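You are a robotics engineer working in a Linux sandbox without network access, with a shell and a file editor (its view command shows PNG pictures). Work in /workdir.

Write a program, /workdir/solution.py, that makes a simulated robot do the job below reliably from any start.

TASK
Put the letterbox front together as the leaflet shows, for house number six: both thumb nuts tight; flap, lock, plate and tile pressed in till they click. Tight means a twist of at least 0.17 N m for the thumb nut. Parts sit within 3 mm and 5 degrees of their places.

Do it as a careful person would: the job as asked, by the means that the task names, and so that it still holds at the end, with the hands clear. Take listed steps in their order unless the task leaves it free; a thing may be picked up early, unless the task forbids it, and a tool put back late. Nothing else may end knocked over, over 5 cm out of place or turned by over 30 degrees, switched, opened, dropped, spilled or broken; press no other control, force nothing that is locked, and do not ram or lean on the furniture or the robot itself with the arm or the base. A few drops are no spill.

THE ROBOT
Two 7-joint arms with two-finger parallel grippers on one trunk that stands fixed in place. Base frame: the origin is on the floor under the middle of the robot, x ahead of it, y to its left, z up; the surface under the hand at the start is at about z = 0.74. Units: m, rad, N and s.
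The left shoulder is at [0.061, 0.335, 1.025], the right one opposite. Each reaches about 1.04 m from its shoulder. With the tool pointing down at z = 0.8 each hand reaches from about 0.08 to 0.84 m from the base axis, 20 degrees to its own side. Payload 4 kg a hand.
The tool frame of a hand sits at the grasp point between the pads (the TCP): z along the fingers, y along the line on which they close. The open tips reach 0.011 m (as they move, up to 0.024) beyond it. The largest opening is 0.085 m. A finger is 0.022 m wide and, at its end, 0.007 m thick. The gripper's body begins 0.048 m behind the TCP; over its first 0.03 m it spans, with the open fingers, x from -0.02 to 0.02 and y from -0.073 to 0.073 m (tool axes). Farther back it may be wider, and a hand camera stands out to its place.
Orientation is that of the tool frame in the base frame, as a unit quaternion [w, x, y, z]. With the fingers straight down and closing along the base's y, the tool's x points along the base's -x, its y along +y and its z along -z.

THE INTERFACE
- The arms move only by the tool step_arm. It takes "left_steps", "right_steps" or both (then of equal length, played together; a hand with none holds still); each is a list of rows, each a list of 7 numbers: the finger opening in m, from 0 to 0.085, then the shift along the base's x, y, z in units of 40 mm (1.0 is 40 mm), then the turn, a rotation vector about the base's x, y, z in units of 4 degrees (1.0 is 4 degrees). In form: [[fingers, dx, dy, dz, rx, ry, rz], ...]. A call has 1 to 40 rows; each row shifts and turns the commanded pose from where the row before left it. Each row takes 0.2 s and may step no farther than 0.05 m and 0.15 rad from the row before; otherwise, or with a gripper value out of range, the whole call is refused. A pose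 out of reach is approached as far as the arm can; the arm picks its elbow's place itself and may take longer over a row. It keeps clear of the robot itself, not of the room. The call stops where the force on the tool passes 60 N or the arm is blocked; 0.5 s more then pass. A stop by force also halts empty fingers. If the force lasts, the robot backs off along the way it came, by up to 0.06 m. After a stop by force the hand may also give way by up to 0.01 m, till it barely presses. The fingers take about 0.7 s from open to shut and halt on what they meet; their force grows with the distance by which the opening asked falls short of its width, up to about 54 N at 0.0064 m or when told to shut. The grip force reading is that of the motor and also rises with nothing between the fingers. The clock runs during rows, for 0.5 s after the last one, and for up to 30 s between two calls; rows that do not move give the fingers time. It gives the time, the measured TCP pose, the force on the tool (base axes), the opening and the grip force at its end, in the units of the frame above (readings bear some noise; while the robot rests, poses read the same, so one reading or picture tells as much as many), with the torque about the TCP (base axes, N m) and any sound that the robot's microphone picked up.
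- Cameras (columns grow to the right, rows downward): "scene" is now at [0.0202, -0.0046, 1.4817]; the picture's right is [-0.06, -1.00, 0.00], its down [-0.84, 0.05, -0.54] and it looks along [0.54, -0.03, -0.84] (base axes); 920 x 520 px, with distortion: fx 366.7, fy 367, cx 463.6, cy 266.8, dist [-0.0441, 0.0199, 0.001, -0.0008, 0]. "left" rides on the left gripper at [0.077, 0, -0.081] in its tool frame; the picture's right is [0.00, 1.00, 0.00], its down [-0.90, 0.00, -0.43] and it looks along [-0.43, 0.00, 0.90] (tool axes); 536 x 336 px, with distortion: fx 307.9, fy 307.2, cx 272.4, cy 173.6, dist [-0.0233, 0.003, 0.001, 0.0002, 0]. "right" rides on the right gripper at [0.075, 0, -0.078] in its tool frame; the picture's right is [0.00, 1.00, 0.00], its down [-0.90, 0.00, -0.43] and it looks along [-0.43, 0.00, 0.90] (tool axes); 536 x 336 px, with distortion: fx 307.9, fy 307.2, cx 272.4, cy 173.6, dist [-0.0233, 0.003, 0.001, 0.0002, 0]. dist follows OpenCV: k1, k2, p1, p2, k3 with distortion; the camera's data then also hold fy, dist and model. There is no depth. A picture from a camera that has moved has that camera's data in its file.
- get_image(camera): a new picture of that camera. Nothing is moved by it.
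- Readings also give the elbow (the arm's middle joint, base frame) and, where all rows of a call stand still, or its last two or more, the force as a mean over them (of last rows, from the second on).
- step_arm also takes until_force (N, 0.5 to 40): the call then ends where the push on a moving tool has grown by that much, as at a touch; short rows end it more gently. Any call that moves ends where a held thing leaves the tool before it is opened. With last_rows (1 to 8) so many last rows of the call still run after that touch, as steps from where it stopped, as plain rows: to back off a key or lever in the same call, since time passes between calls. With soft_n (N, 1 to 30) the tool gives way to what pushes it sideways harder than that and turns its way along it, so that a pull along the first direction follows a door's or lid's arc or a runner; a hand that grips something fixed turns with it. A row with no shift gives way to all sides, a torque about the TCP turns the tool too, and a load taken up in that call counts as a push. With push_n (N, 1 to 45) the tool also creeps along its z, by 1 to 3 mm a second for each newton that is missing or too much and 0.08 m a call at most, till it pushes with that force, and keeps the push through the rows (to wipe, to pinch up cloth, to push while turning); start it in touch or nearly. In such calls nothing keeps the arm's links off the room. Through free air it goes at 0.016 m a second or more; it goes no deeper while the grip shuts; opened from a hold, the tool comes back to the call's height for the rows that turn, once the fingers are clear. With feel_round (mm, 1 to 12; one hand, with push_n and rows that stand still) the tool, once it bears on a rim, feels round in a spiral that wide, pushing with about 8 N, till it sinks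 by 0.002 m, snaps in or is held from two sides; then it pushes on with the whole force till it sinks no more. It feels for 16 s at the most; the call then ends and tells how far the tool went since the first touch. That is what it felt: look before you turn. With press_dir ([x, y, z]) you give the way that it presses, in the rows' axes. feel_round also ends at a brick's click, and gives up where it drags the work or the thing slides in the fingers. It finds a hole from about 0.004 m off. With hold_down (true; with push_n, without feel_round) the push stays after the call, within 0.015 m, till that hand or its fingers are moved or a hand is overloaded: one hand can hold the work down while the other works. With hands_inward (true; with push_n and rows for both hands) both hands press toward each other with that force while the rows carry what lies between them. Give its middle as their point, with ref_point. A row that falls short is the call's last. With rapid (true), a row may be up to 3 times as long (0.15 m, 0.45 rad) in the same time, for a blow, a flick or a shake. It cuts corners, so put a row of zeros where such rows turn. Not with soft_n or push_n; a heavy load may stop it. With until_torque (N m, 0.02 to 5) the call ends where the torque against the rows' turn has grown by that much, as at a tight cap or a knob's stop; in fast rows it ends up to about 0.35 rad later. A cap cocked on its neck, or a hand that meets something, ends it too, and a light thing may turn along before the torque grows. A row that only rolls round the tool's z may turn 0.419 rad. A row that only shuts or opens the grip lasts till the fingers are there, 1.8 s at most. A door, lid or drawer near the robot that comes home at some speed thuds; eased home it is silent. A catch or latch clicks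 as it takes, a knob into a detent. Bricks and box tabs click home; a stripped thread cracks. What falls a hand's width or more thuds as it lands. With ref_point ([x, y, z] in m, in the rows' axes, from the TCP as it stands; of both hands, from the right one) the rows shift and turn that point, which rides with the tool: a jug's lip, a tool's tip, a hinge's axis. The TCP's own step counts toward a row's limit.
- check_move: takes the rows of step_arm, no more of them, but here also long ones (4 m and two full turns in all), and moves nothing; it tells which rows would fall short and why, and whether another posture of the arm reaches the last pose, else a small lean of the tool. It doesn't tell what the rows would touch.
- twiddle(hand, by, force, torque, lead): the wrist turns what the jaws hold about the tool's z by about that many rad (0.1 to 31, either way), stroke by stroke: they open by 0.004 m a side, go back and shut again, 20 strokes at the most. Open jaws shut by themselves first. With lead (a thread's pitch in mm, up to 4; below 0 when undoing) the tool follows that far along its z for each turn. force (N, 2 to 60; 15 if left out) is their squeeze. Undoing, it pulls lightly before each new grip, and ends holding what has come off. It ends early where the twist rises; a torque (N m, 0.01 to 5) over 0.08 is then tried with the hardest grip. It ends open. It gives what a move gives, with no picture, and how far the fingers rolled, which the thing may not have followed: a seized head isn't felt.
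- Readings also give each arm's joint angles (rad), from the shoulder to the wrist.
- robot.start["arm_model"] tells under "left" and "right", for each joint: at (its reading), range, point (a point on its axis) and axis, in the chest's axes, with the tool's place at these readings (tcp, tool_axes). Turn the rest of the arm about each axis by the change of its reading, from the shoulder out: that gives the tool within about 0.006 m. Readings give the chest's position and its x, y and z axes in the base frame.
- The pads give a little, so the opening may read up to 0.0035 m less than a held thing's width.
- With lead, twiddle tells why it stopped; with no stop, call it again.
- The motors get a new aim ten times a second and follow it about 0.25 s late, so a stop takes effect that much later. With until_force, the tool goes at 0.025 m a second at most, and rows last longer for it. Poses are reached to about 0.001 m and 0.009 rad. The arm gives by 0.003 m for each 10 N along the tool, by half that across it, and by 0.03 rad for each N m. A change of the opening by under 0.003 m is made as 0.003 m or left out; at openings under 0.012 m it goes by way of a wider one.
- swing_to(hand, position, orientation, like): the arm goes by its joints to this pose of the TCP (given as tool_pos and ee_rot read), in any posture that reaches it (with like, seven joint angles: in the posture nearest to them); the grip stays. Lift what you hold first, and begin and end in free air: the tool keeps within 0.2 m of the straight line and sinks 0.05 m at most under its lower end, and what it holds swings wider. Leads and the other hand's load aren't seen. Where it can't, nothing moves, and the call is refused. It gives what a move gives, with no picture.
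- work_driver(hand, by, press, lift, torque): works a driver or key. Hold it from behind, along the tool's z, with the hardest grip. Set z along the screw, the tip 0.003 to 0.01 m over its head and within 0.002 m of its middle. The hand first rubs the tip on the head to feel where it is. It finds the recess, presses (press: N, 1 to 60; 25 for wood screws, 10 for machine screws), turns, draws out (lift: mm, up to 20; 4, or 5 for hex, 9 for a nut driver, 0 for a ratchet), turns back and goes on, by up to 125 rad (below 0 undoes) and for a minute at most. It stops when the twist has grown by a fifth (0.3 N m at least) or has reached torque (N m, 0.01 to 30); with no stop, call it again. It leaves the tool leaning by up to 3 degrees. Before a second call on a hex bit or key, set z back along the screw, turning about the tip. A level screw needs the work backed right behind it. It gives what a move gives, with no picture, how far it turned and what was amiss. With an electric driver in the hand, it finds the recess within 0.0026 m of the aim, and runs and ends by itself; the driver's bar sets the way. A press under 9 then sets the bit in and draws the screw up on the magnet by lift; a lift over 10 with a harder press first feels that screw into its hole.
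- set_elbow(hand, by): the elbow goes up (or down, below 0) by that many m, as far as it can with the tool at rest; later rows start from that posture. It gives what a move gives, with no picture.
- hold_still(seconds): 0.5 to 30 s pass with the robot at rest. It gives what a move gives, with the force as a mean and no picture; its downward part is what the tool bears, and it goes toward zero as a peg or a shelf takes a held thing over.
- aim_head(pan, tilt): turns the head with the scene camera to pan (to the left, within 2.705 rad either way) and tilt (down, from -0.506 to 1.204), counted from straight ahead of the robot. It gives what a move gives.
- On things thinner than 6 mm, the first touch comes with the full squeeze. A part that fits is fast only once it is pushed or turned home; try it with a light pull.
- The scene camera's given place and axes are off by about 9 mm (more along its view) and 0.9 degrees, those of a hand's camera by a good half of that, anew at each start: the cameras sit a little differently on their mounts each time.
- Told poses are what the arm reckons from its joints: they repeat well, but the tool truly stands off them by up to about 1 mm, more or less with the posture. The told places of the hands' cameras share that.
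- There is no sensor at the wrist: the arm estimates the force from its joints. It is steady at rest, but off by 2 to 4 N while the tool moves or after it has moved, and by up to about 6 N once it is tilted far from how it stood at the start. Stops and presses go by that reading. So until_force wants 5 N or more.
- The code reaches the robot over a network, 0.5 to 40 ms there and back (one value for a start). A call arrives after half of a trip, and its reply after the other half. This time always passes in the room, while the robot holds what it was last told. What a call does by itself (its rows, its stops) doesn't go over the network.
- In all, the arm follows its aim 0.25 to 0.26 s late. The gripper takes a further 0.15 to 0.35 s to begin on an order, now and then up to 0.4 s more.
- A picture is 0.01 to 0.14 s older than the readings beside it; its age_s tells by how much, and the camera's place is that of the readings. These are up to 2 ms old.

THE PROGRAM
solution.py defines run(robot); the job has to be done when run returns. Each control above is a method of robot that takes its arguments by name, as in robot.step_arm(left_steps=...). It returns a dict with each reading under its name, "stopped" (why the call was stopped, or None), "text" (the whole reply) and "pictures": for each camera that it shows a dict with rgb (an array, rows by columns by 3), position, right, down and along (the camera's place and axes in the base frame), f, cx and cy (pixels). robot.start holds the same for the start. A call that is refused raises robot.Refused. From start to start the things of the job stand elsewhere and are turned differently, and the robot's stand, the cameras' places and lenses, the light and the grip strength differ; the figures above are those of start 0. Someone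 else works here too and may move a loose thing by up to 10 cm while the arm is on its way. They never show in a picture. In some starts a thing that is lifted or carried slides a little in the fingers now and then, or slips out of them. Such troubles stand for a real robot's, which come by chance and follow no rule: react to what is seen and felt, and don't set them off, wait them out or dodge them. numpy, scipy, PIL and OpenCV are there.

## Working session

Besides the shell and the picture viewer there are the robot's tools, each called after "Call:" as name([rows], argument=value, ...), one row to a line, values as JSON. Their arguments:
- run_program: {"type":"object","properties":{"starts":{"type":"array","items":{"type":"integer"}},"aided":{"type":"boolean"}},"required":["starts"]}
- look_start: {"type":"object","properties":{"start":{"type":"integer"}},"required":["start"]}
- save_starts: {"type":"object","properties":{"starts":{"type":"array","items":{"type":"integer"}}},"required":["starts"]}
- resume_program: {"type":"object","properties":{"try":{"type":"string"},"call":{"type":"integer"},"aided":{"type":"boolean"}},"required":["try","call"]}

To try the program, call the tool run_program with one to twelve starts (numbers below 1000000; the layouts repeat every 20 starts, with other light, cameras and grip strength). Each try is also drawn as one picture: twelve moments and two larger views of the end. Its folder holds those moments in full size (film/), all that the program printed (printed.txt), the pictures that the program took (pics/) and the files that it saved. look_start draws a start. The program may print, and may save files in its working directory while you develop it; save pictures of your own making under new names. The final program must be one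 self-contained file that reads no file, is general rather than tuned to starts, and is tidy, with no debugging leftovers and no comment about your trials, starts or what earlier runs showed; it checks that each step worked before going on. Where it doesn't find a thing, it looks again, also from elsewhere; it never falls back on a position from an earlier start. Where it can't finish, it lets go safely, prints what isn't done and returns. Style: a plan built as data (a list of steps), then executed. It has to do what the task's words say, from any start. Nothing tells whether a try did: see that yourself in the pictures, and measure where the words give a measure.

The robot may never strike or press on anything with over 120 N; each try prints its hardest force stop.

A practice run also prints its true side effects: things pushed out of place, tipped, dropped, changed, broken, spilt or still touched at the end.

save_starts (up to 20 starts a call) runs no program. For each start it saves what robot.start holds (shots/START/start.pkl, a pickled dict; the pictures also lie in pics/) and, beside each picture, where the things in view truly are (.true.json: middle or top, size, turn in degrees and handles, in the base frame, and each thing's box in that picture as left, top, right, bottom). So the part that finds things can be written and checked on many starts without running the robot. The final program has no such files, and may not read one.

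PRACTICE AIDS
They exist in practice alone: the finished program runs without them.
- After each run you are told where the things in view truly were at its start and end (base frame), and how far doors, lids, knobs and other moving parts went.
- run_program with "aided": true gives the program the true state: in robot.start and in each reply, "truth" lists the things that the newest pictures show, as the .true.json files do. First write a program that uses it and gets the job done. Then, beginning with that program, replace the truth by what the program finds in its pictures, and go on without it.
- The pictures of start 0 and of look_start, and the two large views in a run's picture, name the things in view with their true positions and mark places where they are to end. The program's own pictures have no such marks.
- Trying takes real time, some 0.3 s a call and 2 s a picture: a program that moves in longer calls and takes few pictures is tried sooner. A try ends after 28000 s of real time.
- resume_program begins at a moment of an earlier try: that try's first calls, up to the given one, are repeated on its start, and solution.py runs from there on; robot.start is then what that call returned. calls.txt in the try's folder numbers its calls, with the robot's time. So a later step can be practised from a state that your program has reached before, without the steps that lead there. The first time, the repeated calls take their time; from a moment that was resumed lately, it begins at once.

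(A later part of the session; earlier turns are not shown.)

```bash
cd /workdir && cat src/a_*.py src/b_*.py src/c_*.py
```

```text
import copy
import itertools
from contextlib import suppress
from dataclasses import dataclass, field, replace
from functools import cached_property

import cv2
import numpy as np
from numpy.linalg import inv, norm
from scipy.optimize import linprog
from scipy.spatial import cKDTree
from scipy.spatial.transform import Rotation

TABLE = 740.0
HANDS = ("left", "right")


# ---------------------------------------------------------------- poses

def pose(shift=(0, 0, 0), turn=(0, 0, 0)):
    """A 4 x 4 pose from a shift and a rotation vector."""
    out = np.eye(4)
    out[:3, :3] = cv2.Rodrigues(np.radians(np.asarray(turn, float)))[0]
    out[:3, 3] = shift
    return out


def flat(x=0.0, y=0.0, z=0.0, yaw=0.0):
    return pose((x, y, z), (0, 0, yaw))


def raised(at, height):
    return flat(z=height) @ at


def apply(at, points):
    return np.asarray(points, float) @ at[:3, :3].T + at[:3, 3]


def turn_of(at):
    return np.degrees(Rotation.from_matrix(at[:3, :3]).as_rotvec())


def yaw_of(at):
    """The heading of a pose, read from its y axis so that a lean about y leaves it alone."""
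    return np.degrees(np.arctan2(-at[0, 1], at[1, 1]))


def tilt_of(at):
    return np.degrees(np.arccos(np.clip(at[2, 2], -1, 1)))


def apart(one, two):
    """The distance and the angle between two poses."""
    return norm(one[:3, 3] - two[:3, 3]), norm(turn_of(one @ inv(two)))


def wrap(angle, period=360.0):
    return (angle + period / 2) % period - period / 2


def unit(vectors):
    return vectors / np.maximum(norm(vectors, axis=-1, keepdims=True), 1e-9)


def span(half, step):
    return np.arange(-int(half / step), int(half / step) + 1) * float(step)


DOWN = pose(turn=(0, 180, 0))


# ---------------------------------------------------------------- the shapes of the parts

def line(start, end, step=4.0):
    """Points along an edge, each with the edge's direction."""
    start, end = np.array(start, float), np.array(end, float)
    length = norm(end - start)
    along = np.linspace(1.5, length - 1.5, max(2, int(length / step)))
    way = (end - start) / length
    return np.hstack([start + along[:, None] * way, np.tile(way, (len(along), 1))])


def rect(x, y, length, width, z, step=4.0):
    corners = [(x + i * length / 2, y + j * width / 2, z) for i, j in ((-1, -1), (1, -1), (1, 1), (-1, 1))]
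    return [line(corners[i - 1], corners[i], step) for i in range(4)]


def ring(x, y, across, z, count=24):
    angle = np.arange(count) * 2 * np.pi / count
    cos, sin, nil = np.cos(angle), np.sin(angle), np.zeros(count)
    return [np.c_[x + across / 2 * cos, y + across / 2 * sin, z + nil, -sin, cos, nil]]


def box(x, y, length, width, low, high):
    return [(x - length / 2, y - width / 2, low), (x + length / 2, y + width / 2, high)]


def turned(*profile):
    """Points all over a convex body that is round about z; `profile` lists diameters with their heights."""
    return np.vstack([ring(0, 0, across, z, 48)[0][:, :3] for across, z in profile])


def block_edges(length, width, height, step):
    uprights = [line((i * length / 2, j * width / 2, 0), (i * length / 2, j * width / 2, height), step)
                for i in (-1, 1) for j in (-1, 1)]
    return rect(0, 0, length, width, height, step) + rect(0, 0, length, width, 0, step) + uprights


@dataclass(eq=False)
class Shape:
    """A thing in its own frame: x along it, y up the leaflet's picture, z = 0 at its underside."""
    edges: list = field(default_factory=list)
    bodies: list = field(default_factory=list)  # convex bodies that show only their outline
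    boxes: list = field(default_factory=list)
    posts: list = field(default_factory=list)   # upright cylinders: x, y, diameter, low, high
    faint: list = field(default_factory=list)   # edges that only disturb their neighbours
    own: np.ndarray = field(default_factory=flat)   # how that frame stands on the ground, if the thing is not upright


def cloud(shape, step=8.0):
    """Points all through a shape."""
    boxes = shape.boxes + [box(x, y, across, across, low, high) for x, y, across, low, high in shape.posts]
    grids = [np.stack(np.meshgrid(*(np.linspace(a, b, int((b - a) / step) + 2) for a, b in zip(low, high))), -1)
             for low, high in boxes]
    return apply(shape.own, np.vstack([grid.reshape(-1, 3) for grid in grids] + [body[::4] for body in shape.bodies]))


def turned_over(shape, turn):
    """A shape as it lies on the ground when it is turned so far from upright."""
    points = cloud(replace(shape, own=pose(turn=turn)))
    low, high = points.min(0), points.max(0)
    return replace(shape, own=pose(-np.r_[(low + high)[:2] / 2, low[2]], turn))


STUDS = [(-86, -12, 5, 8, 26), (86, -12, 5, 8, 26)]
SHAPES = {
    "frame": Shape(
        edges=rect(0, 0, 250, 182, 34) + rect(0, -22, 215.6, 103.6, 34) + rect(0, 58, 215.6, 31.6, 34),
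        faint=rect(0, 0, 250, 182, 0) + rect(0, -22, 215.6, 103.6, 26) + rect(0, 58, 215.6, 31.6, 26)
        + rect(0, -22, 200, 88, 26) + rect(0, 58, 200, 16, 26),
        boxes=[box(0, -82.4, 250, 17.2, 0, 34), box(0, 36, 250, 12.4, 0, 34), box(0, 82.4, 250, 17.2, 0, 34),
               box(-116.4, 0, 17.2, 182, 0, 34), box(116.4, 0, 17.2, 182, 0, 34)]),
    "flap": Shape(
        edges=rect(0, 0, 214, 30, 7, 3) + rect(0, 0, 68.5, 12, 21, 2),
        faint=rect(0, 0, 214, 30, 0) + rect(0, 0, 70, 12, 7),
        boxes=[box(0, 0, 214, 30, 0, 7), box(0, 0, 68.5, 12, 7, 21)]),
    "hatch": Shape(
        edges=rect(0, 0, 214.6, 102.4, 8.7, 3) + ring(3, -20, 17, 8.7),
        faint=rect(0, 0, 214, 102, 0) + rect(0, 42, 208, 12, 23),
        boxes=[box(0, 0, 214, 102, 0, 8.7), box(0, 42, 208, 12, 8, 23)],
        posts=STUDS),
    "panel": Shape(
        edges=rect(0, 0, 201.4, 55.4, 8) + ring(3, -8, 18.7, 8) + ring(-86, 0, 7.2, 8, 12) + ring(86, 0, 7.2, 8, 12)
        + rect(-41, 8, 50.8, 24.8, 8, 3) + rect(46, 0, 34.8, 44.8, 8, 3),
        faint=rect(0, 0, 202, 56, 0),
        boxes=[box(0, 0, 201.4, 55.4, 0, 8)]),
    "nut": Shape(bodies=[turned((24.3, 17.5), (21, 18.7), (12, 20))], posts=[(0, 0, 24, 0, 17)]),
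    "lock": Shape(bodies=[turned((22.5, 16.5), (22.5, 27.3), (21.5, 28.5), (19, 29)),
                          turned((11, 0), (14.5, 0.8), (16, 2.5), (16, 16.5))]),
    "plate": Shape(edges=block_edges(50, 24, 15, 2), boxes=[box(0, 0, 50, 24, 0, 15)]),
    "tile": Shape(edges=block_edges(34, 44, 15, 2), boxes=[box(0, 0, 34, 44, 0, 15)]),
}
LIES = {kind: [shape] for kind, shape in SHAPES.items()}    # the ways in which a thing can lie, the usual one first
LIES["lock"] = [turned_over(SHAPES["lock"], (0, angle, 0)) for angle in (-77, 0, 180)]
LIES["nut"] += [turned_over(Shape(bodies=[turned((24.3, 0), (24.3, 17.5), (21, 18.7), (12, 20))]), (0, 90, 0)),
                turned_over(Shape(bodies=[turned((24.3, 0), (24.3, 0.5))], posts=[(0, 0, 24, 1, 20)]), (0, 180, 0))]
for block in ("plate", "tile"):
    LIES[block] += [turned_over(SHAPES[block], turn) for turn in ((90, 0, 0), (0, 90, 0), (0, 180, 0))]


def tip_reach(width):
    """How far the finger tips stand beyond the TCP at an opening."""
    return np.sqrt(57.15 ** 2 - (width / 2 - 4.9) ** 2) - 32.9


def finger_shape(width):
    tip, inner = tip_reach(width), width / 2
    boxes = []
    for side in (-1, 1):
        boxes += [box(0, side * (inner + 3.7), 24, 9, tip - 40, tip + 1),
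                  box(0, side * (inner + 9), 20, 16, tip - 45, tip - 5),
                  box(0, side * (inner + 18), 40, 44, -70, tip - 34)]
    return Shape(edges=[], boxes=boxes)


# ---------------------------------------------------------------- pictures and fitting shapes to them

class View:
    """A picture with its camera. `fix` takes the camera's told pose to its true one."""

    def __init__(self, picture, fix=np.eye(4)):
        self.rgb = np.asarray(picture["rgb"], np.float32)
        self.tone = cv2.GaussianBlur(self.rgb * (110 / self.rgb.mean()), (0, 0), 0.6)
        self.told = np.eye(4)
        axes = np.array([picture["right"], picture["down"], picture["along"]]).T
        self.told[:3, :3] = Rotation.from_matrix(axes).as_matrix()
        self.told[:3, 3] = np.array(picture["position"]) * 1000
        self.camera = self.told @ fix
        self.focus = np.array([picture["f"], picture.get("fy", picture["f"])])
        self.middle = np.array([picture["cx"], picture["cy"]])
        self.lens = np.array(picture.get("dist", np.zeros(5)), float)
        self.tool = None
        self.fingers = []

    @cached_property
    def hue(self):
        """This view without light and shade, in which shiny things show their outline."""
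        out = copy.copy(self)
        logs = np.log(cv2.GaussianBlur(self.rgb / self.rgb.mean((0, 1)), (0, 0), 0.7) + 0.1)
        out.tone = (200 * (logs - logs.mean(2, keepdims=True))).astype(np.float32)
        out.__dict__.pop("slopes", None)
        return out

    @cached_property
    def slopes(self):
        """For each pixel the sums over the colours of the squared slopes: xx, 2 xy, yy."""
        x, y = (cv2.Sobel(cv2.GaussianBlur(self.tone, (0, 0), 0.8), cv2.CV_32F, *order) / 8 for order in ((1, 0), (0, 1)))
        return np.dstack([(x * x).sum(2), 2 * (x * y).sum(2), (y * y).sum(2)])

    def pixels(self, local):
        """Where points, given in the camera's frame, show."""
        k1, k2, p1, p2, k3 = self.lens
        depth = np.maximum(local[..., 2], 1.0)
        x, y = np.clip(local[..., 0] / depth, -2, 2), np.clip(local[..., 1] / depth, -2, 2)
        square = x * x + y * y
        gain = 1 + square * (k1 + square * (k2 + square * k3))
        return np.stack([x * gain + 2 * p1 * x * y + p2 * (square + 2 * x * x),
                         y * gain + 2 * p2 * x * y + p1 * (square + 2 * y * y)], -1) * self.focus + self.middle

    def project(self, points):
        return self.pixels(apply(inv(self.camera), points))

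    def inside(self, pixels, margin=4):
        rows, columns = self.rgb.shape[:2]
        return ((pixels >= margin) & (pixels < np.array([columns, rows]) - margin)).all(-1)

    def plane(self, image, at, half_x, half_y, step):
        """`image` as it lies in the x-y plane of a pose; rows run along y."""
        x, y = np.meshgrid(span(half_x, step), span(half_y, step))
        return sample(image, self.project(apply(at, np.stack([x, y, 0 * x], -1))))


def sample(image, pixels, mode=cv2.INTER_LINEAR):
    pixels = pixels.astype(np.float32)
    return cv2.remap(image, pixels[..., 0], pixels[..., 1], mode)


def hidden(eye, points, shape, shrink):
    """Which points a shape hides from an eye, all in the shape's own frame."""
    way = points - eye
    way = np.where(np.abs(way) < 1e-9, 1e-9, way)
    out = np.zeros(len(points), bool)
    for low, high in shape.boxes:
        one, two = (np.array(low) + shrink - eye) / way, (np.array(high) - shrink - eye) / way
        out |= np.maximum(np.minimum(one, two).max(1), 0) < np.minimum(np.maximum(one, two).min(1), 1)
    for x, y, across, low, high in shape.posts:
        one, two = (low + shrink - eye[2]) / way[:, 2], (high - shrink - eye[2]) / way[:, 2]
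        first, last = np.maximum(np.minimum(one, two), 0), np.minimum(np.maximum(one, two), 1)
        to_axis = np.array([x, y]) - eye[:2]
        nearest = np.clip(way[:, :2] @ to_axis / (way[:, :2] ** 2).sum(1), first, last)
        out |= (first < last) & (norm(way[:, :2] * nearest[:, None] - to_axis, axis=1) < across / 2 - shrink)
    return out


def in_picture(view, local, points):
    """The pixels of edge points and the edges' directions there; `local` is the shape's pose in the camera."""
    pixels = view.pixels(apply(local, points[:, :3]))
    return pixels, unit(view.pixels(apply(local, points[:, :3] + 0.2 * points[:, 3:])) - pixels)


def silhouette(view, local, bodies):
    """Edge points round the joint outline of convex bodies."""
    clouds = [view.pixels(apply(local, body)).astype(np.float32) for body in bodies]
    orders = [cv2.convexHull(cloud, returnPoints=False)[:, 0] for cloud in clouds]
    out = []
    for body, cloud, order in zip(bodies, clouds, orders):
        loop = np.r_[order, order[0]]
        length = np.r_[0, np.cumsum(norm(np.diff(cloud[loop], axis=0), axis=1))]
        before, here, after = (
            np.stack([np.interp(np.linspace(0, length[-1], 48, endpoint=False) + offset, length[:-1], axis,
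                                period=max(length[-1], 1e-6)) for axis in body[order].T], 1) for offset in (-1, 0, 1))
        rest = [other[hull] for other, hull in zip(clouds, orders) if other is not cloud]
        free = [all(cv2.pointPolygonTest(hull, tuple(pixel), True) < -1.5 for hull in rest)
                for pixel in view.pixels(apply(local, here))]
        out.append(np.hstack([here, unit(after - before)])[free])
    return np.vstack(out)


def outline(view, shape, at, others=()):
    """The edge points of a shape that a view shows clearly: not hidden, and not close beside another edge."""
    at = at @ shape.own
    eye = apply(inv(at), view.camera[:3, 3])
    edges = list(shape.edges)
    if shape.bodies:
        edges.append(silhouette(view, inv(view.camera) @ at, shape.bodies))
    label = np.concatenate([np.full(len(edge), i) for i, edge in enumerate(edges + shape.faint)])
    points = np.vstack(edges + shape.faint)
    pixels, way = in_picture(view, inv(view.camera) @ at, points)
    seen = view.inside(pixels) & ~hidden(eye, points[:, :3], shape, 0.15)
    for other, other_at in list(others) + view.fingers:
        into = inv(other_at @ other.own) @ at
        seen &= ~hidden(apply(into, eye), apply(into, points[:, :3]), other, -1.0 if other.edges else 0.0)
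    points, pixels, way, label = points[seen], pixels[seen], way[seen], label[seen]
    gap = pixels[None] - pixels[:, None]
    across = np.abs(gap[..., 0] * way[:, None, 1] - gap[..., 1] * way[:, None, 0])
    beside = ((across > 0.6) & (across < 3.0) & (norm(gap, axis=2) < 7) & (np.abs(way @ way.T) > 0.97)
              & (label[None] != label[:, None]))
    points = points[(label < len(edges)) & ~beside.any(1)]
    return np.hstack([apply(shape.own, points[:, :3]), points[:, 3:] @ shape.own[:3, :3].T])


def find_edges(view, local, points, reach):
    """For each edge point the picture's edge within `reach` pixels: its place, its normal, whether there is one."""
    pixels, way = in_picture(view, local, points)
    normal = np.c_[-way[:, 1], way[:, 0]]
    steps = span(reach + 1.5, 0.5)
    across = pixels[:, None] + steps[None, :, None] * normal[:, None]
    profile = sum(sample(view.tone, across + k * way[:, None], cv2.INTER_CUBIC) for k in (-2, -1, 0, 1, 2)) / 5
    slope = norm(profile[:, 2:] - profile[:, :-2], axis=2)
    before, here, after = slope[:, :-2], slope[:, 1:-1], slope[:, 2:]
    merit = here * ((here > before) & (here >= after)) * np.exp(-0.5 * (steps[2:-2] / reach) ** 2)
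    best = np.arange(len(points)), merit.argmax(1)
    bend = np.minimum(before[best] - 2 * here[best] + after[best], -1e-6)
    offset = steps[2:-2][best[1]] + np.clip(0.25 * (before[best] - after[best]) / bend, -0.5, 0.5)
    return pixels + offset[:, None] * normal, normal, merit[best] > 4


def adjust(sights, poses, spread, reaches, start=None):
    """Fits unknowns, each 0 +- its spread, so that edge points fall on the pictures' edges.

    `sights` lists (view, points); `poses(unknowns)` gives each sight's pose in its camera.
    Returns the unknowns and, for each sight, the share of its points that fit.
    """
    spread = np.asarray(spread, float)
    values = np.zeros(len(spread)) if start is None else np.array(start, float)

    def misses(trial):
        return np.concatenate([((view.pixels(apply(local, points[:, :3])) - place) * normal).sum(1)
                               for (view, points), local, (place, normal, _) in zip(sights, poses(trial), found)])

    for reach in reaches:
        found = [find_edges(view, local, points, reach) for (view, points), local in zip(sights, poses(values))]
        usable = np.concatenate([edge[2] for edge in found])
        miss = misses(values)
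        slopes = np.stack([(misses(values + 0.01 * axis) - miss) / 0.01 for axis in np.eye(len(spread))], 1)
        step = np.zeros(len(spread))
        for _ in range(5):
            weight = usable / (1 + ((miss + slopes @ step) / (reach / 4)) ** 2) ** 2
            step = -np.linalg.solve(slopes.T * weight @ slopes + np.diag(spread ** -2.0),
                                    slopes.T @ (weight * miss) + values / spread ** 2)
        values = values + step
    fits = usable & (np.abs(misses(values)) < 0.9)
    return values, [share.mean() for share in np.split(fits, np.cumsum([len(p) for _, p in sights])[:-1])]


def search(view, points, at, radius, turn, heights):
    """Yields the likeliest poses of edge points, with their merits, for `at` shifted, turned and raised so far."""
    step = max(1.0, 2.2 * norm(at[:3, 3] - view.camera[:3, 3]) / view.focus[0])
    yaws = span(turn, min(5.0, np.degrees(1.5 * step / norm(points[:, :2], axis=1).mean())))
    starts = [pose(at[:3, 3]) @ flat(z=height, yaw=yaw) @ pose(-at[:3, 3]) @ at for yaw in yaws for height in heights]
    shifts = np.array(list(itertools.product(span(radius, step), span(radius, step), [0.0])))
    points, to_camera = points[::max(1, len(points) // 150)], inv(view.camera)
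    merits = np.zeros((len(starts), len(shifts)))
    for start, merit in zip(starts, merits):
        way = in_picture(view, to_camera @ start, points)[1]
        pixels = view.pixels(apply(to_camera @ start, points[:, :3]) + (shifts @ to_camera[:3, :3].T)[:, None])
        weights = np.c_[way[:, 1] ** 2, -way[:, 0] * way[:, 1], way[:, 0] ** 2]
        strength = np.sqrt(np.maximum((sample(view.slopes, pixels) * weights).sum(2), 0))
        merit[:] = (strength / (strength + 6)).mean(1)
    for index in np.argsort(-merits.ravel())[:400]:
        yield pose(shifts[index % len(shifts)]) @ starts[index // len(shifts)], merits.flat[index]


def distinct(trials, points, count):
    """The first `count` poses among trials that put the points in clearly different places."""
    out = []
    for at, _ in trials:
        if all(norm(apply(at, points) - apply(other, points), axis=1).mean() > 3 for other in out):
            out.append(at)
            if len(out) == count:
                break
    return out


def refine(view, shape, at, spread, others=(), reaches=(4, 3, 2, 2)):
    """A shape's pose near `at` and the share of its edges that fit; `spread` is per shift and turn, in its own axes."""
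    points = outline(view, shape, at, others)
    if len(points) < 10:
        return at, 0.0
    local = inv(view.camera) @ at
    values, (share,) = adjust([(view, points)], lambda v: [local @ pose(v[:3], v[3:])], spread, reaches)
    return at @ pose(values[:3], values[3:]), share


def locate(view, shape, at, spread, radius, turn=0.0, heights=(0,), others=()):
    """As refine, but for a shape that may lie `radius` and `turn` away from `at`."""
    points = outline(view, shape, at, others)
    if len(points) < 10:
        return at, 0.0
    trials = [at] + distinct(search(view, points, at, radius, turn, heights), points[:, :3], 4)
    return max((refine(view, shape, trial, spread, others) for trial in trials),
               key=lambda result: result[1] - 0.03 * apart(result[0], at)[0] / radius)


FREE = (4, 4, 4, 1, 1, 2)
LYING = (3, 3, 0.3, 0.05, 0.05, 3)
ASKEW = (3, 3, 3, 5, 5, 3)


def calibrate(views, shape, seen_at):
    """The mounting error of a hand camera, from views of one shape that lies on the table."""
    sights = [(view, outline(view, shape, at)) for view, at in zip(views, seen_at)]
    locals_ = [inv(view.camera) @ at for view, at in zip(views, seen_at)]
    rough = flat(*np.mean([at[:2, 3] for at in seen_at], 0), TABLE, yaw_of(seen_at[0]))
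    spread = np.array([5, 5, 12, 0.7, 0.7, 0.7, 20, 20, 0.3, 5])

    def poses(values):
        return [inv(view.told @ pose(values[:3], values[3:6])) @ rough @ flat(*values[6:]) for view in views]

    def misses(values):
        return np.concatenate([(apply(one, points[::8, :3]) - apply(two, points[::8, :3])).ravel()
                               for one, two, (_, points) in zip(poses(values), locals_, sights)])

    values = np.zeros(10)
    for _ in range(3):
        miss = misses(values)
        slopes = np.stack([(misses(values + 0.01 * axis) - miss) / 0.01 for axis in np.eye(10)], 1)
        values -= np.linalg.solve(slopes.T @ slopes / 25 + np.diag(spread ** -2.0),
                                  slopes.T @ miss / 25 + values / spread ** 2)
    error = np.sqrt(3 * np.mean(misses(values) ** 2))
    return pose(values[:3], values[3:6]), rough @ flat(*values[6:]), error
```

```bash
cd /workdir && cat src/d_*.py src/e_*.py
```

```text
# ---------------------------------------------------------------- finding the parts from afar

AREA = flat(580, 60, TABLE), 460, 620   # the middle and the half sides of what the hands can get at


def ramp(values, start, full):
    return np.clip((values - start) / (full - start), 0, 1).astype(np.float32)


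def average(image, boxes, yaw, step):
    """For each place in a picture of the table, its mean over the ground that boxes cover, turned about that place."""
    half = max(norm(np.abs(corners).max(0)[:2]) for corners in boxes)
    x, y = np.meshgrid(span(half, step), span(half, step))
    local = apply(flat(yaw=-yaw), np.stack([x, y, 0 * x], -1))[..., :2]
    mask = np.any([((local >= low[:2]) & (local <= high[:2])).all(-1) for low, high in boxes], 0)
    return np.maximum(cv2.filter2D(image, -1, np.float32(mask / mask.sum()), borderType=cv2.BORDER_CONSTANT), 0)


def fence(length, width, gap, thick=8):
    """Boxes that run round a rectangle at a distance."""
    x, y = (length + thick) / 2 + gap, (width + thick) / 2 + gap
    return [box(i * x, j * y, 2 * x * abs(j) + thick, 2 * y * abs(i) + thick, 0, 0)
            for i, j in ((-1, 0), (1, 0), (0, -1), (0, 1))]


@dataclass
class Patch:
    """How a thing shows from afar: one material on its face, another all round it."""
    material: str
    face: list
    ground: str
    around: list
    height: float
    period: float = 180.0


PATCHES = {
    "frame": Patch("pale", SHAPES["frame"].boxes, "wood", fence(250, 182, 22), 30, 360),
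    "hatch": Patch("pale", [box(0, 0, 208, 96, 0, 0)], "wood", fence(214, 102, 10), 9),
    "panel": Patch("pale", [box(0, 0, 196, 50, 0, 0)], "wood", fence(202, 56, 8), 18),
    "flap": Patch("dark", [box(0, 0, 208, 26, 0, 0)], "wood", fence(214, 30, 6), 6),
    "plate": Patch("blue", [box(0, 0, 48, 24, 0, 0)], "bare", fence(50, 24, 8), 9),
    "tile": Patch("speck", [box(0, 0, 34, 44, 0, 0)], "bare", fence(34, 44, 8), 9),
    "nut": Patch("speck", [box(0, 0, 20, 20, 0, 0)], "bare", fence(24, 24, 6), 11, 5),
    "lock": Patch("brass", [box(0, 0, 20, 16, 0, 0)], "bare", fence(28, 22, 6), 11),
}


class Overview:
    """A picture of the table from afar, with a map for each material of how surely the pixels show it."""

    def __init__(self, view):
        self.view = view
        red, green, blue = np.moveaxis(np.log(cv2.GaussianBlur(view.rgb, (0, 0), 0.6) + 8), 2, 0)
        traits = np.dstack([(red + green + blue) / 3, red - green, green - blue])
        ahead = view.plane(traits, flat(500, 50, TABLE), 280, 380, 8).reshape(-1, 3)
        ahead = ahead[ahead[:, 0] > 0]
        low, high = np.percentile(ahead[:, 1], (60, 90))
        wood = np.median(ahead[(ahead[:, 1] >= low) & (ahead[:, 1] <= high)], 0)
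        light, redness, yellowness = np.moveaxis(traits - wood, 2, 0)
        pallor = -redness - yellowness
        window = int(82.5 * view.focus[0] / (view.camera[2, 3] - TABLE)) | 1
        sheen = cv2.medianBlur(np.uint8(np.clip(pallor, 0, 0.3) * 800), min(window, 151)) / 800
        plain, speck = ramp(pallor, 0.12, 0.28), ramp(pallor - sheen, 0.08, 0.22)
        coloured = ramp(yellowness - redness, 0.1, 0.24)

        self.maps = {"wood": 1 - np.maximum(plain, coloured), "bare": 1 - np.maximum((plain + speck) / 2, coloured),
                     "pale": plain * ramp(light, -0.05, 0.2), "dark": plain * ramp(light, 0.15, -0.05),
                     "speck": speck, "blue": ramp(pallor, 0.45, 0.7),
                     "brass": np.maximum(ramp(yellowness - np.abs(redness), 0.03, 0.12), 0.6 * speck)}
        self.top = np.uint8((np.abs(redness) < 0.05) & (np.abs(pallor) < 0.1) & (light > -0.3))
        self.news = None

    def compare(self, earlier):
        """Maps where things show now that an earlier picture from the same place did not show."""
        low, high = cv2.erode(earlier.tone, np.ones((3, 3))), cv2.dilate(earlier.tone, np.ones((3, 3)))
        change = norm(self.view.tone - np.clip(self.view.tone, low, high), axis=2)
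        self.news = cv2.morphologyEx(ramp(change, 6, 16) * np.float32(self.maps["wood"] < 0.7), cv2.MORPH_CLOSE, np.ones((5, 5)))

    def newness(self, shape, at):
        """How much of a thing would lie where the picture has changed."""
        return sample(self.news, self.view.project(apply(at, cloud(shape)))[None]).mean()

    def changes(self, shape, step=3.0):
        """The places of the changes that are most like a thing in size."""
        middle, half_x, half_y = AREA
        _, _, facts, middles = cv2.connectedComponentsWithStats(np.uint8(self.level(self.news, 26, step) > 0.5))
        misfits = np.abs(np.log(facts[1:, cv2.CC_STAT_AREA] * step ** 2 / np.ptp(cloud(shape)[:, :2], axis=0).prod()))
        return [middle @ flat(*(middles[1 + i] * step - (half_x, half_y)), 26) for i in np.argsort(misfits)[:3]
                if misfits[i] < 3]

    def mask(self, pixels):
        out = np.zeros(self.view.rgb.shape[:2], np.float32)
        return cv2.fillConvexPoly(out, cv2.convexHull(np.round(pixels).astype(np.int32)), 1.0)

    def level(self, image, height, step):
        middle, half_x, half_y = AREA
        return self.view.plane(image, raised(middle, height), half_x, half_y, step)

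    def spot(self, name, step=3.0):
        """The pose on the table at which a thing matches best, and how well it does, from 0 to 1."""
        patch, (middle, half_x, half_y) = PATCHES[name], AREA
        face, around = (self.level(self.maps[key], patch.height, step) for key in (patch.material, patch.ground))
        best = middle, 0.0
        for yaw in np.arange(0, patch.period, 5):
            sides = [average(around, [side], yaw, step) for side in patch.around]
            match = average(face, patch.face, yaw, step) * np.sqrt(np.prod(sides, 0))
            _, merit, _, (column, row) = cv2.minMaxLoc(match)
            if merit > best[1]:
                best = middle @ flat(span(half_x, step)[column], span(half_y, step)[row], 0, yaw), merit
        return best

    def blot(self, shape, at):
        """Paints a thing that has been found over with bare table."""
        covered = cv2.dilate(self.mask(self.view.project(apply(at, cloud(shape)))), np.ones((7, 7))) > 0
        for key, values in self.maps.items():
            values[covered] = key in ("wood", "bare")

    def clutter(self, step=10.0):
        """Points that may lie within the things not painted over, and points beyond the table's edge.

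        The tallest things are leaflets, which lean back.
        """
        middle, half_x, half_y = AREA
        layers = [self.level(self.maps["wood"], height, step) < 0.1 for height in np.arange(0, 280, step)]
        _, labels, facts, _ = cv2.connectedComponentsWithStats(cv2.morphologyEx(self.top, cv2.MORPH_OPEN, np.ones((5, 5))))
        table = self.mask(np.argwhere((labels > 0) & (facts[labels, cv2.CC_STAT_AREA] > 3000))[:, ::-1])
        table = self.level(cv2.erode(table, np.ones((13, 13))), 0, step) > 0.5
        solid = np.logical_and.accumulate([table & layer for layer in layers])
        layer, row, column = np.nonzero(solid)
        points = apply(middle, np.c_[span(half_x, step)[column], span(half_y, step)[row], layer * step])
        points[:, :2] += unit(points[:, :2]) * (0.45 * step * layer * solid[-1, row, column])[:, None]
        row, column = np.nonzero(~table)
        return np.vstack([points, apply(middle, np.c_[span(half_x, step)[column], span(half_y, step)[row], 0 * row - 12])])


# ---------------------------------------------------------------- the arms

class Failed(Exception):
    """A step did not work."""


class Link:
    """The robot, its newest readings and the number of clicks that it has heard."""

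    def __init__(self, robot):
        self.robot = robot
        self.readings = dict(robot.start)
        self.clicks = 0

    def call(self, control, **arguments):
        try:
            reply = getattr(self.robot, control)(**arguments)
        except self.robot.Refused as refusal:
            raise Failed(f"{control} was refused: {refusal}") from None
        self.readings.update(reply)
        self.clicks += any(line.startswith("heard") and ("snap" in line or "click" in line)
                           for line in reply["text"].splitlines())
        return reply

    def picture(self, camera):
        return self.call("get_image", camera=camera)["pictures"][camera]


class Arm:
    UPPER, FORE, HAND = 421.0, 314.0, 309.0     # from the shoulder to the elbow, the wrist and the TCP
    EASY = 715.0                                # the elbow keeps some bend with the wrist this far out

    def __init__(self, link, name):
        self.link, self.name = link, name
        self.side = 1 if name == "left" else -1
        self.shoulder = np.array([61.0, 335.0 * self.side, 1025.0])
        self.home = flat(300, 480 * self.side, 1080, -90 * self.side) @ DOWN
        self.opening = min(self.width, 85.0)
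        self.mount = inv(self.tool) @ View(link.robot.start["pictures"][name]).told
        self.fix = None     # the mounting error of its camera
        self.aim = None     # where it was last told to go
        self.load = None

    def reading(self, what):
        return np.array(self.link.readings[f"{self.name}_{what}"], float)

    @property
    def tool(self):
        out = pose(self.reading("tool_pos") * 1000)
        out[:3, :3] = Rotation.from_quat(np.roll(self.reading("ee_rot"), -1)).as_matrix()
        return out

    @property
    def width(self):
        return float(self.reading("width")) * 1000

    def look(self):
        view = View(self.link.picture(self.name), np.eye(4) if self.fix is None else self.fix)
        view.tool = view.told @ inv(self.mount)
        view.fingers = [(finger_shape(self.width), view.tool)]
        return view

    def bearing(self, at):
        return np.degrees(np.arctan2(*(at[:2, 3] - self.shoulder[:2])[::-1]))

    def winding(self, at):
        """How far the last joint is turned from its middle with the tool at a pose."""
        return wrap(yaw_of(at) - self.bearing(at) - 180)

    def stretch(self, at):
        return norm(apply(at, (0, 0, -self.HAND)) - self.shoulder)

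    def bend(self, at):
        """How far the wrist is bent inward with the tool at a pose and the elbow up; at 0 it flips over."""
        way = apply(at, (0, 0, -self.HAND)) - self.shoulder
        far = norm(way)
        dip = np.arccos(np.clip((self.FORE ** 2 + far ** 2 - self.UPPER ** 2) / (2 * self.FORE * far), -1, 1))
        return np.degrees(np.arctan2(-at[2, 2], unit(way[:2]) @ at[:2, 2]) - dip + np.arcsin(way[2] / far))

    def eased(self, at, pivot):
        """A pose leant about a point toward the shoulder, just so far that the arm gets there easily."""
        axis = apply(flat(yaw=self.bearing(pose(pivot))), (0, -1, 0))
        for lean in range(0, 45, 2):
            out = pose(pivot, axis * lean) @ pose(-pivot) @ at
            if self.stretch(out) <= self.EASY:
                break
        return out

    def route(self, goals, step=35.0, sweep=7.5):
        """Poses, a row apart, through the goals; the wrist turns the way that keeps it off its stops."""
        here = self.tool
        if self.aim is not None and max(apart(self.aim, here)) > 3:
            here = self.aim
        joint = -self.side * np.degrees(self.reading("joint angles")[6])
        winding = joint + wrap(self.winding(here) - joint)
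        poses = [here]
        for goal in goals:
            spin = wrap(yaw_of(goal) - yaw_of(here))
            wound = winding + spin - (self.bearing(goal) - self.bearing(here))
            if abs(wound) > (195 if abs(spin) < 45 else 180):
                spin, wound = spin + wrap(wound) - wound, wrap(wound)
            upright = flat(yaw=-yaw_of(here)) @ here
            lean = turn_of(flat(yaw=-yaw_of(goal)) @ goal @ inv(upright))
            shift = goal[:3, 3] - here[:3, 3]
            count = int(np.ceil(max(norm(shift) / step, np.hypot(spin, norm(lean)) / sweep, 1e-6)))
            for part in np.arange(1, count + 1) / count:
                between = flat(yaw=yaw_of(here) + spin * part) @ pose(turn=lean * part) @ upright
                between[:3, 3] = here[:3, 3] + shift * part
                poses.append(between)
            here, winding = goal, wound
        return poses

    def row(self, shift=(0, 0, 0), turn=(0, 0, 0)):
        return [self.opening / 1000, *(float(v) / 40 for v in shift), *(float(v) / 4 for v in turn)]

    def rows(self, poses):
        return [self.row(two[:3, 3] - one[:3, 3], turn_of(two @ inv(one))) for one, two in zip(poses, poses[1:])]

    def reaches(self, *goals):
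        rows = self.rows(self.route(goals, 200, 45))
        return "fall short" not in self.link.call("check_move", **{self.name + "_steps": rows})["text"]

    def play(self, rows, **options):
        """Plays rows and tells why they were stopped, if they were."""
        for first in range(0, len(rows), 40):
            stopped = self.link.call("step_arm", **{self.name + "_steps": rows[first:first + 40]}, **options)["stopped"]
            if stopped:
                self.aim = None
                return stopped
        return None

    def move(self, *goals, step=35.0, **options):
        rows = self.rows(self.route(goals, step)) + [self.row()]
        self.aim = goals[-1]
        return self.play(rows, **options)

    def go(self, *goals, step=35.0):
        stopped = self.move(*goals, step=step)
        if stopped or max(apart(self.tool, goals[-1])) > 10:
            self.aim = None
            raise Failed(f"the {self.name} hand did not get there: {stopped or 'out of reach'}")

    def lift(self, height):
        self.go(raised(self.tool, height), step=15)

    def lower(self, goal):
        """Goes gently to a pose, and tells whether it met something on the way."""
        return bool(self.move(goal, step=3, until_force=6))

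    def settle(self, goal, lever=20.0):
        """Nudges the tool till what lies up to `lever` from it is where it should be."""
        self.aim = None
        for _ in range(3):
            shift, turn = goal[:3, 3] - self.tool[:3, 3], turn_of(goal @ inv(self.tool))
            if norm(shift[:2]) < 0.4 and abs(np.radians(turn[2])) * lever < 0.4 and abs(shift[2]) < 0.8:
                return
            self.play([self.row(0.6 * shift, 0.6 * turn), self.row()])

    def grip(self, opening):
        self.opening = float(np.clip(opening, 0, 85))
        self.play([self.row()])

    def use(self, control, **arguments):
        """Runs one of the robot's own routines with this hand."""
        self.aim = None
        return self.link.call(control, hand=self.name, **arguments)

    def swing_home(self):
        """Goes aside by the joints, into the posture with the elbow up, or else straight."""
        bearing, winding = np.radians(self.bearing(self.home)), np.radians(self.winding(self.home))
        like = np.array([-self.side * bearing, 0.3, 0.0, 1.5, 0.0, 1.3, -self.side * winding])
        quaternion = np.roll(Rotation.from_matrix(self.home[:3, :3]).as_quat(), 1)
        try:
            self.use("swing_to", position=(self.home[:3, 3] / 1000).tolist(), orientation=quaternion.tolist(),
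                     like=like.tolist())
        except Failed:
            self.go(self.home)
```

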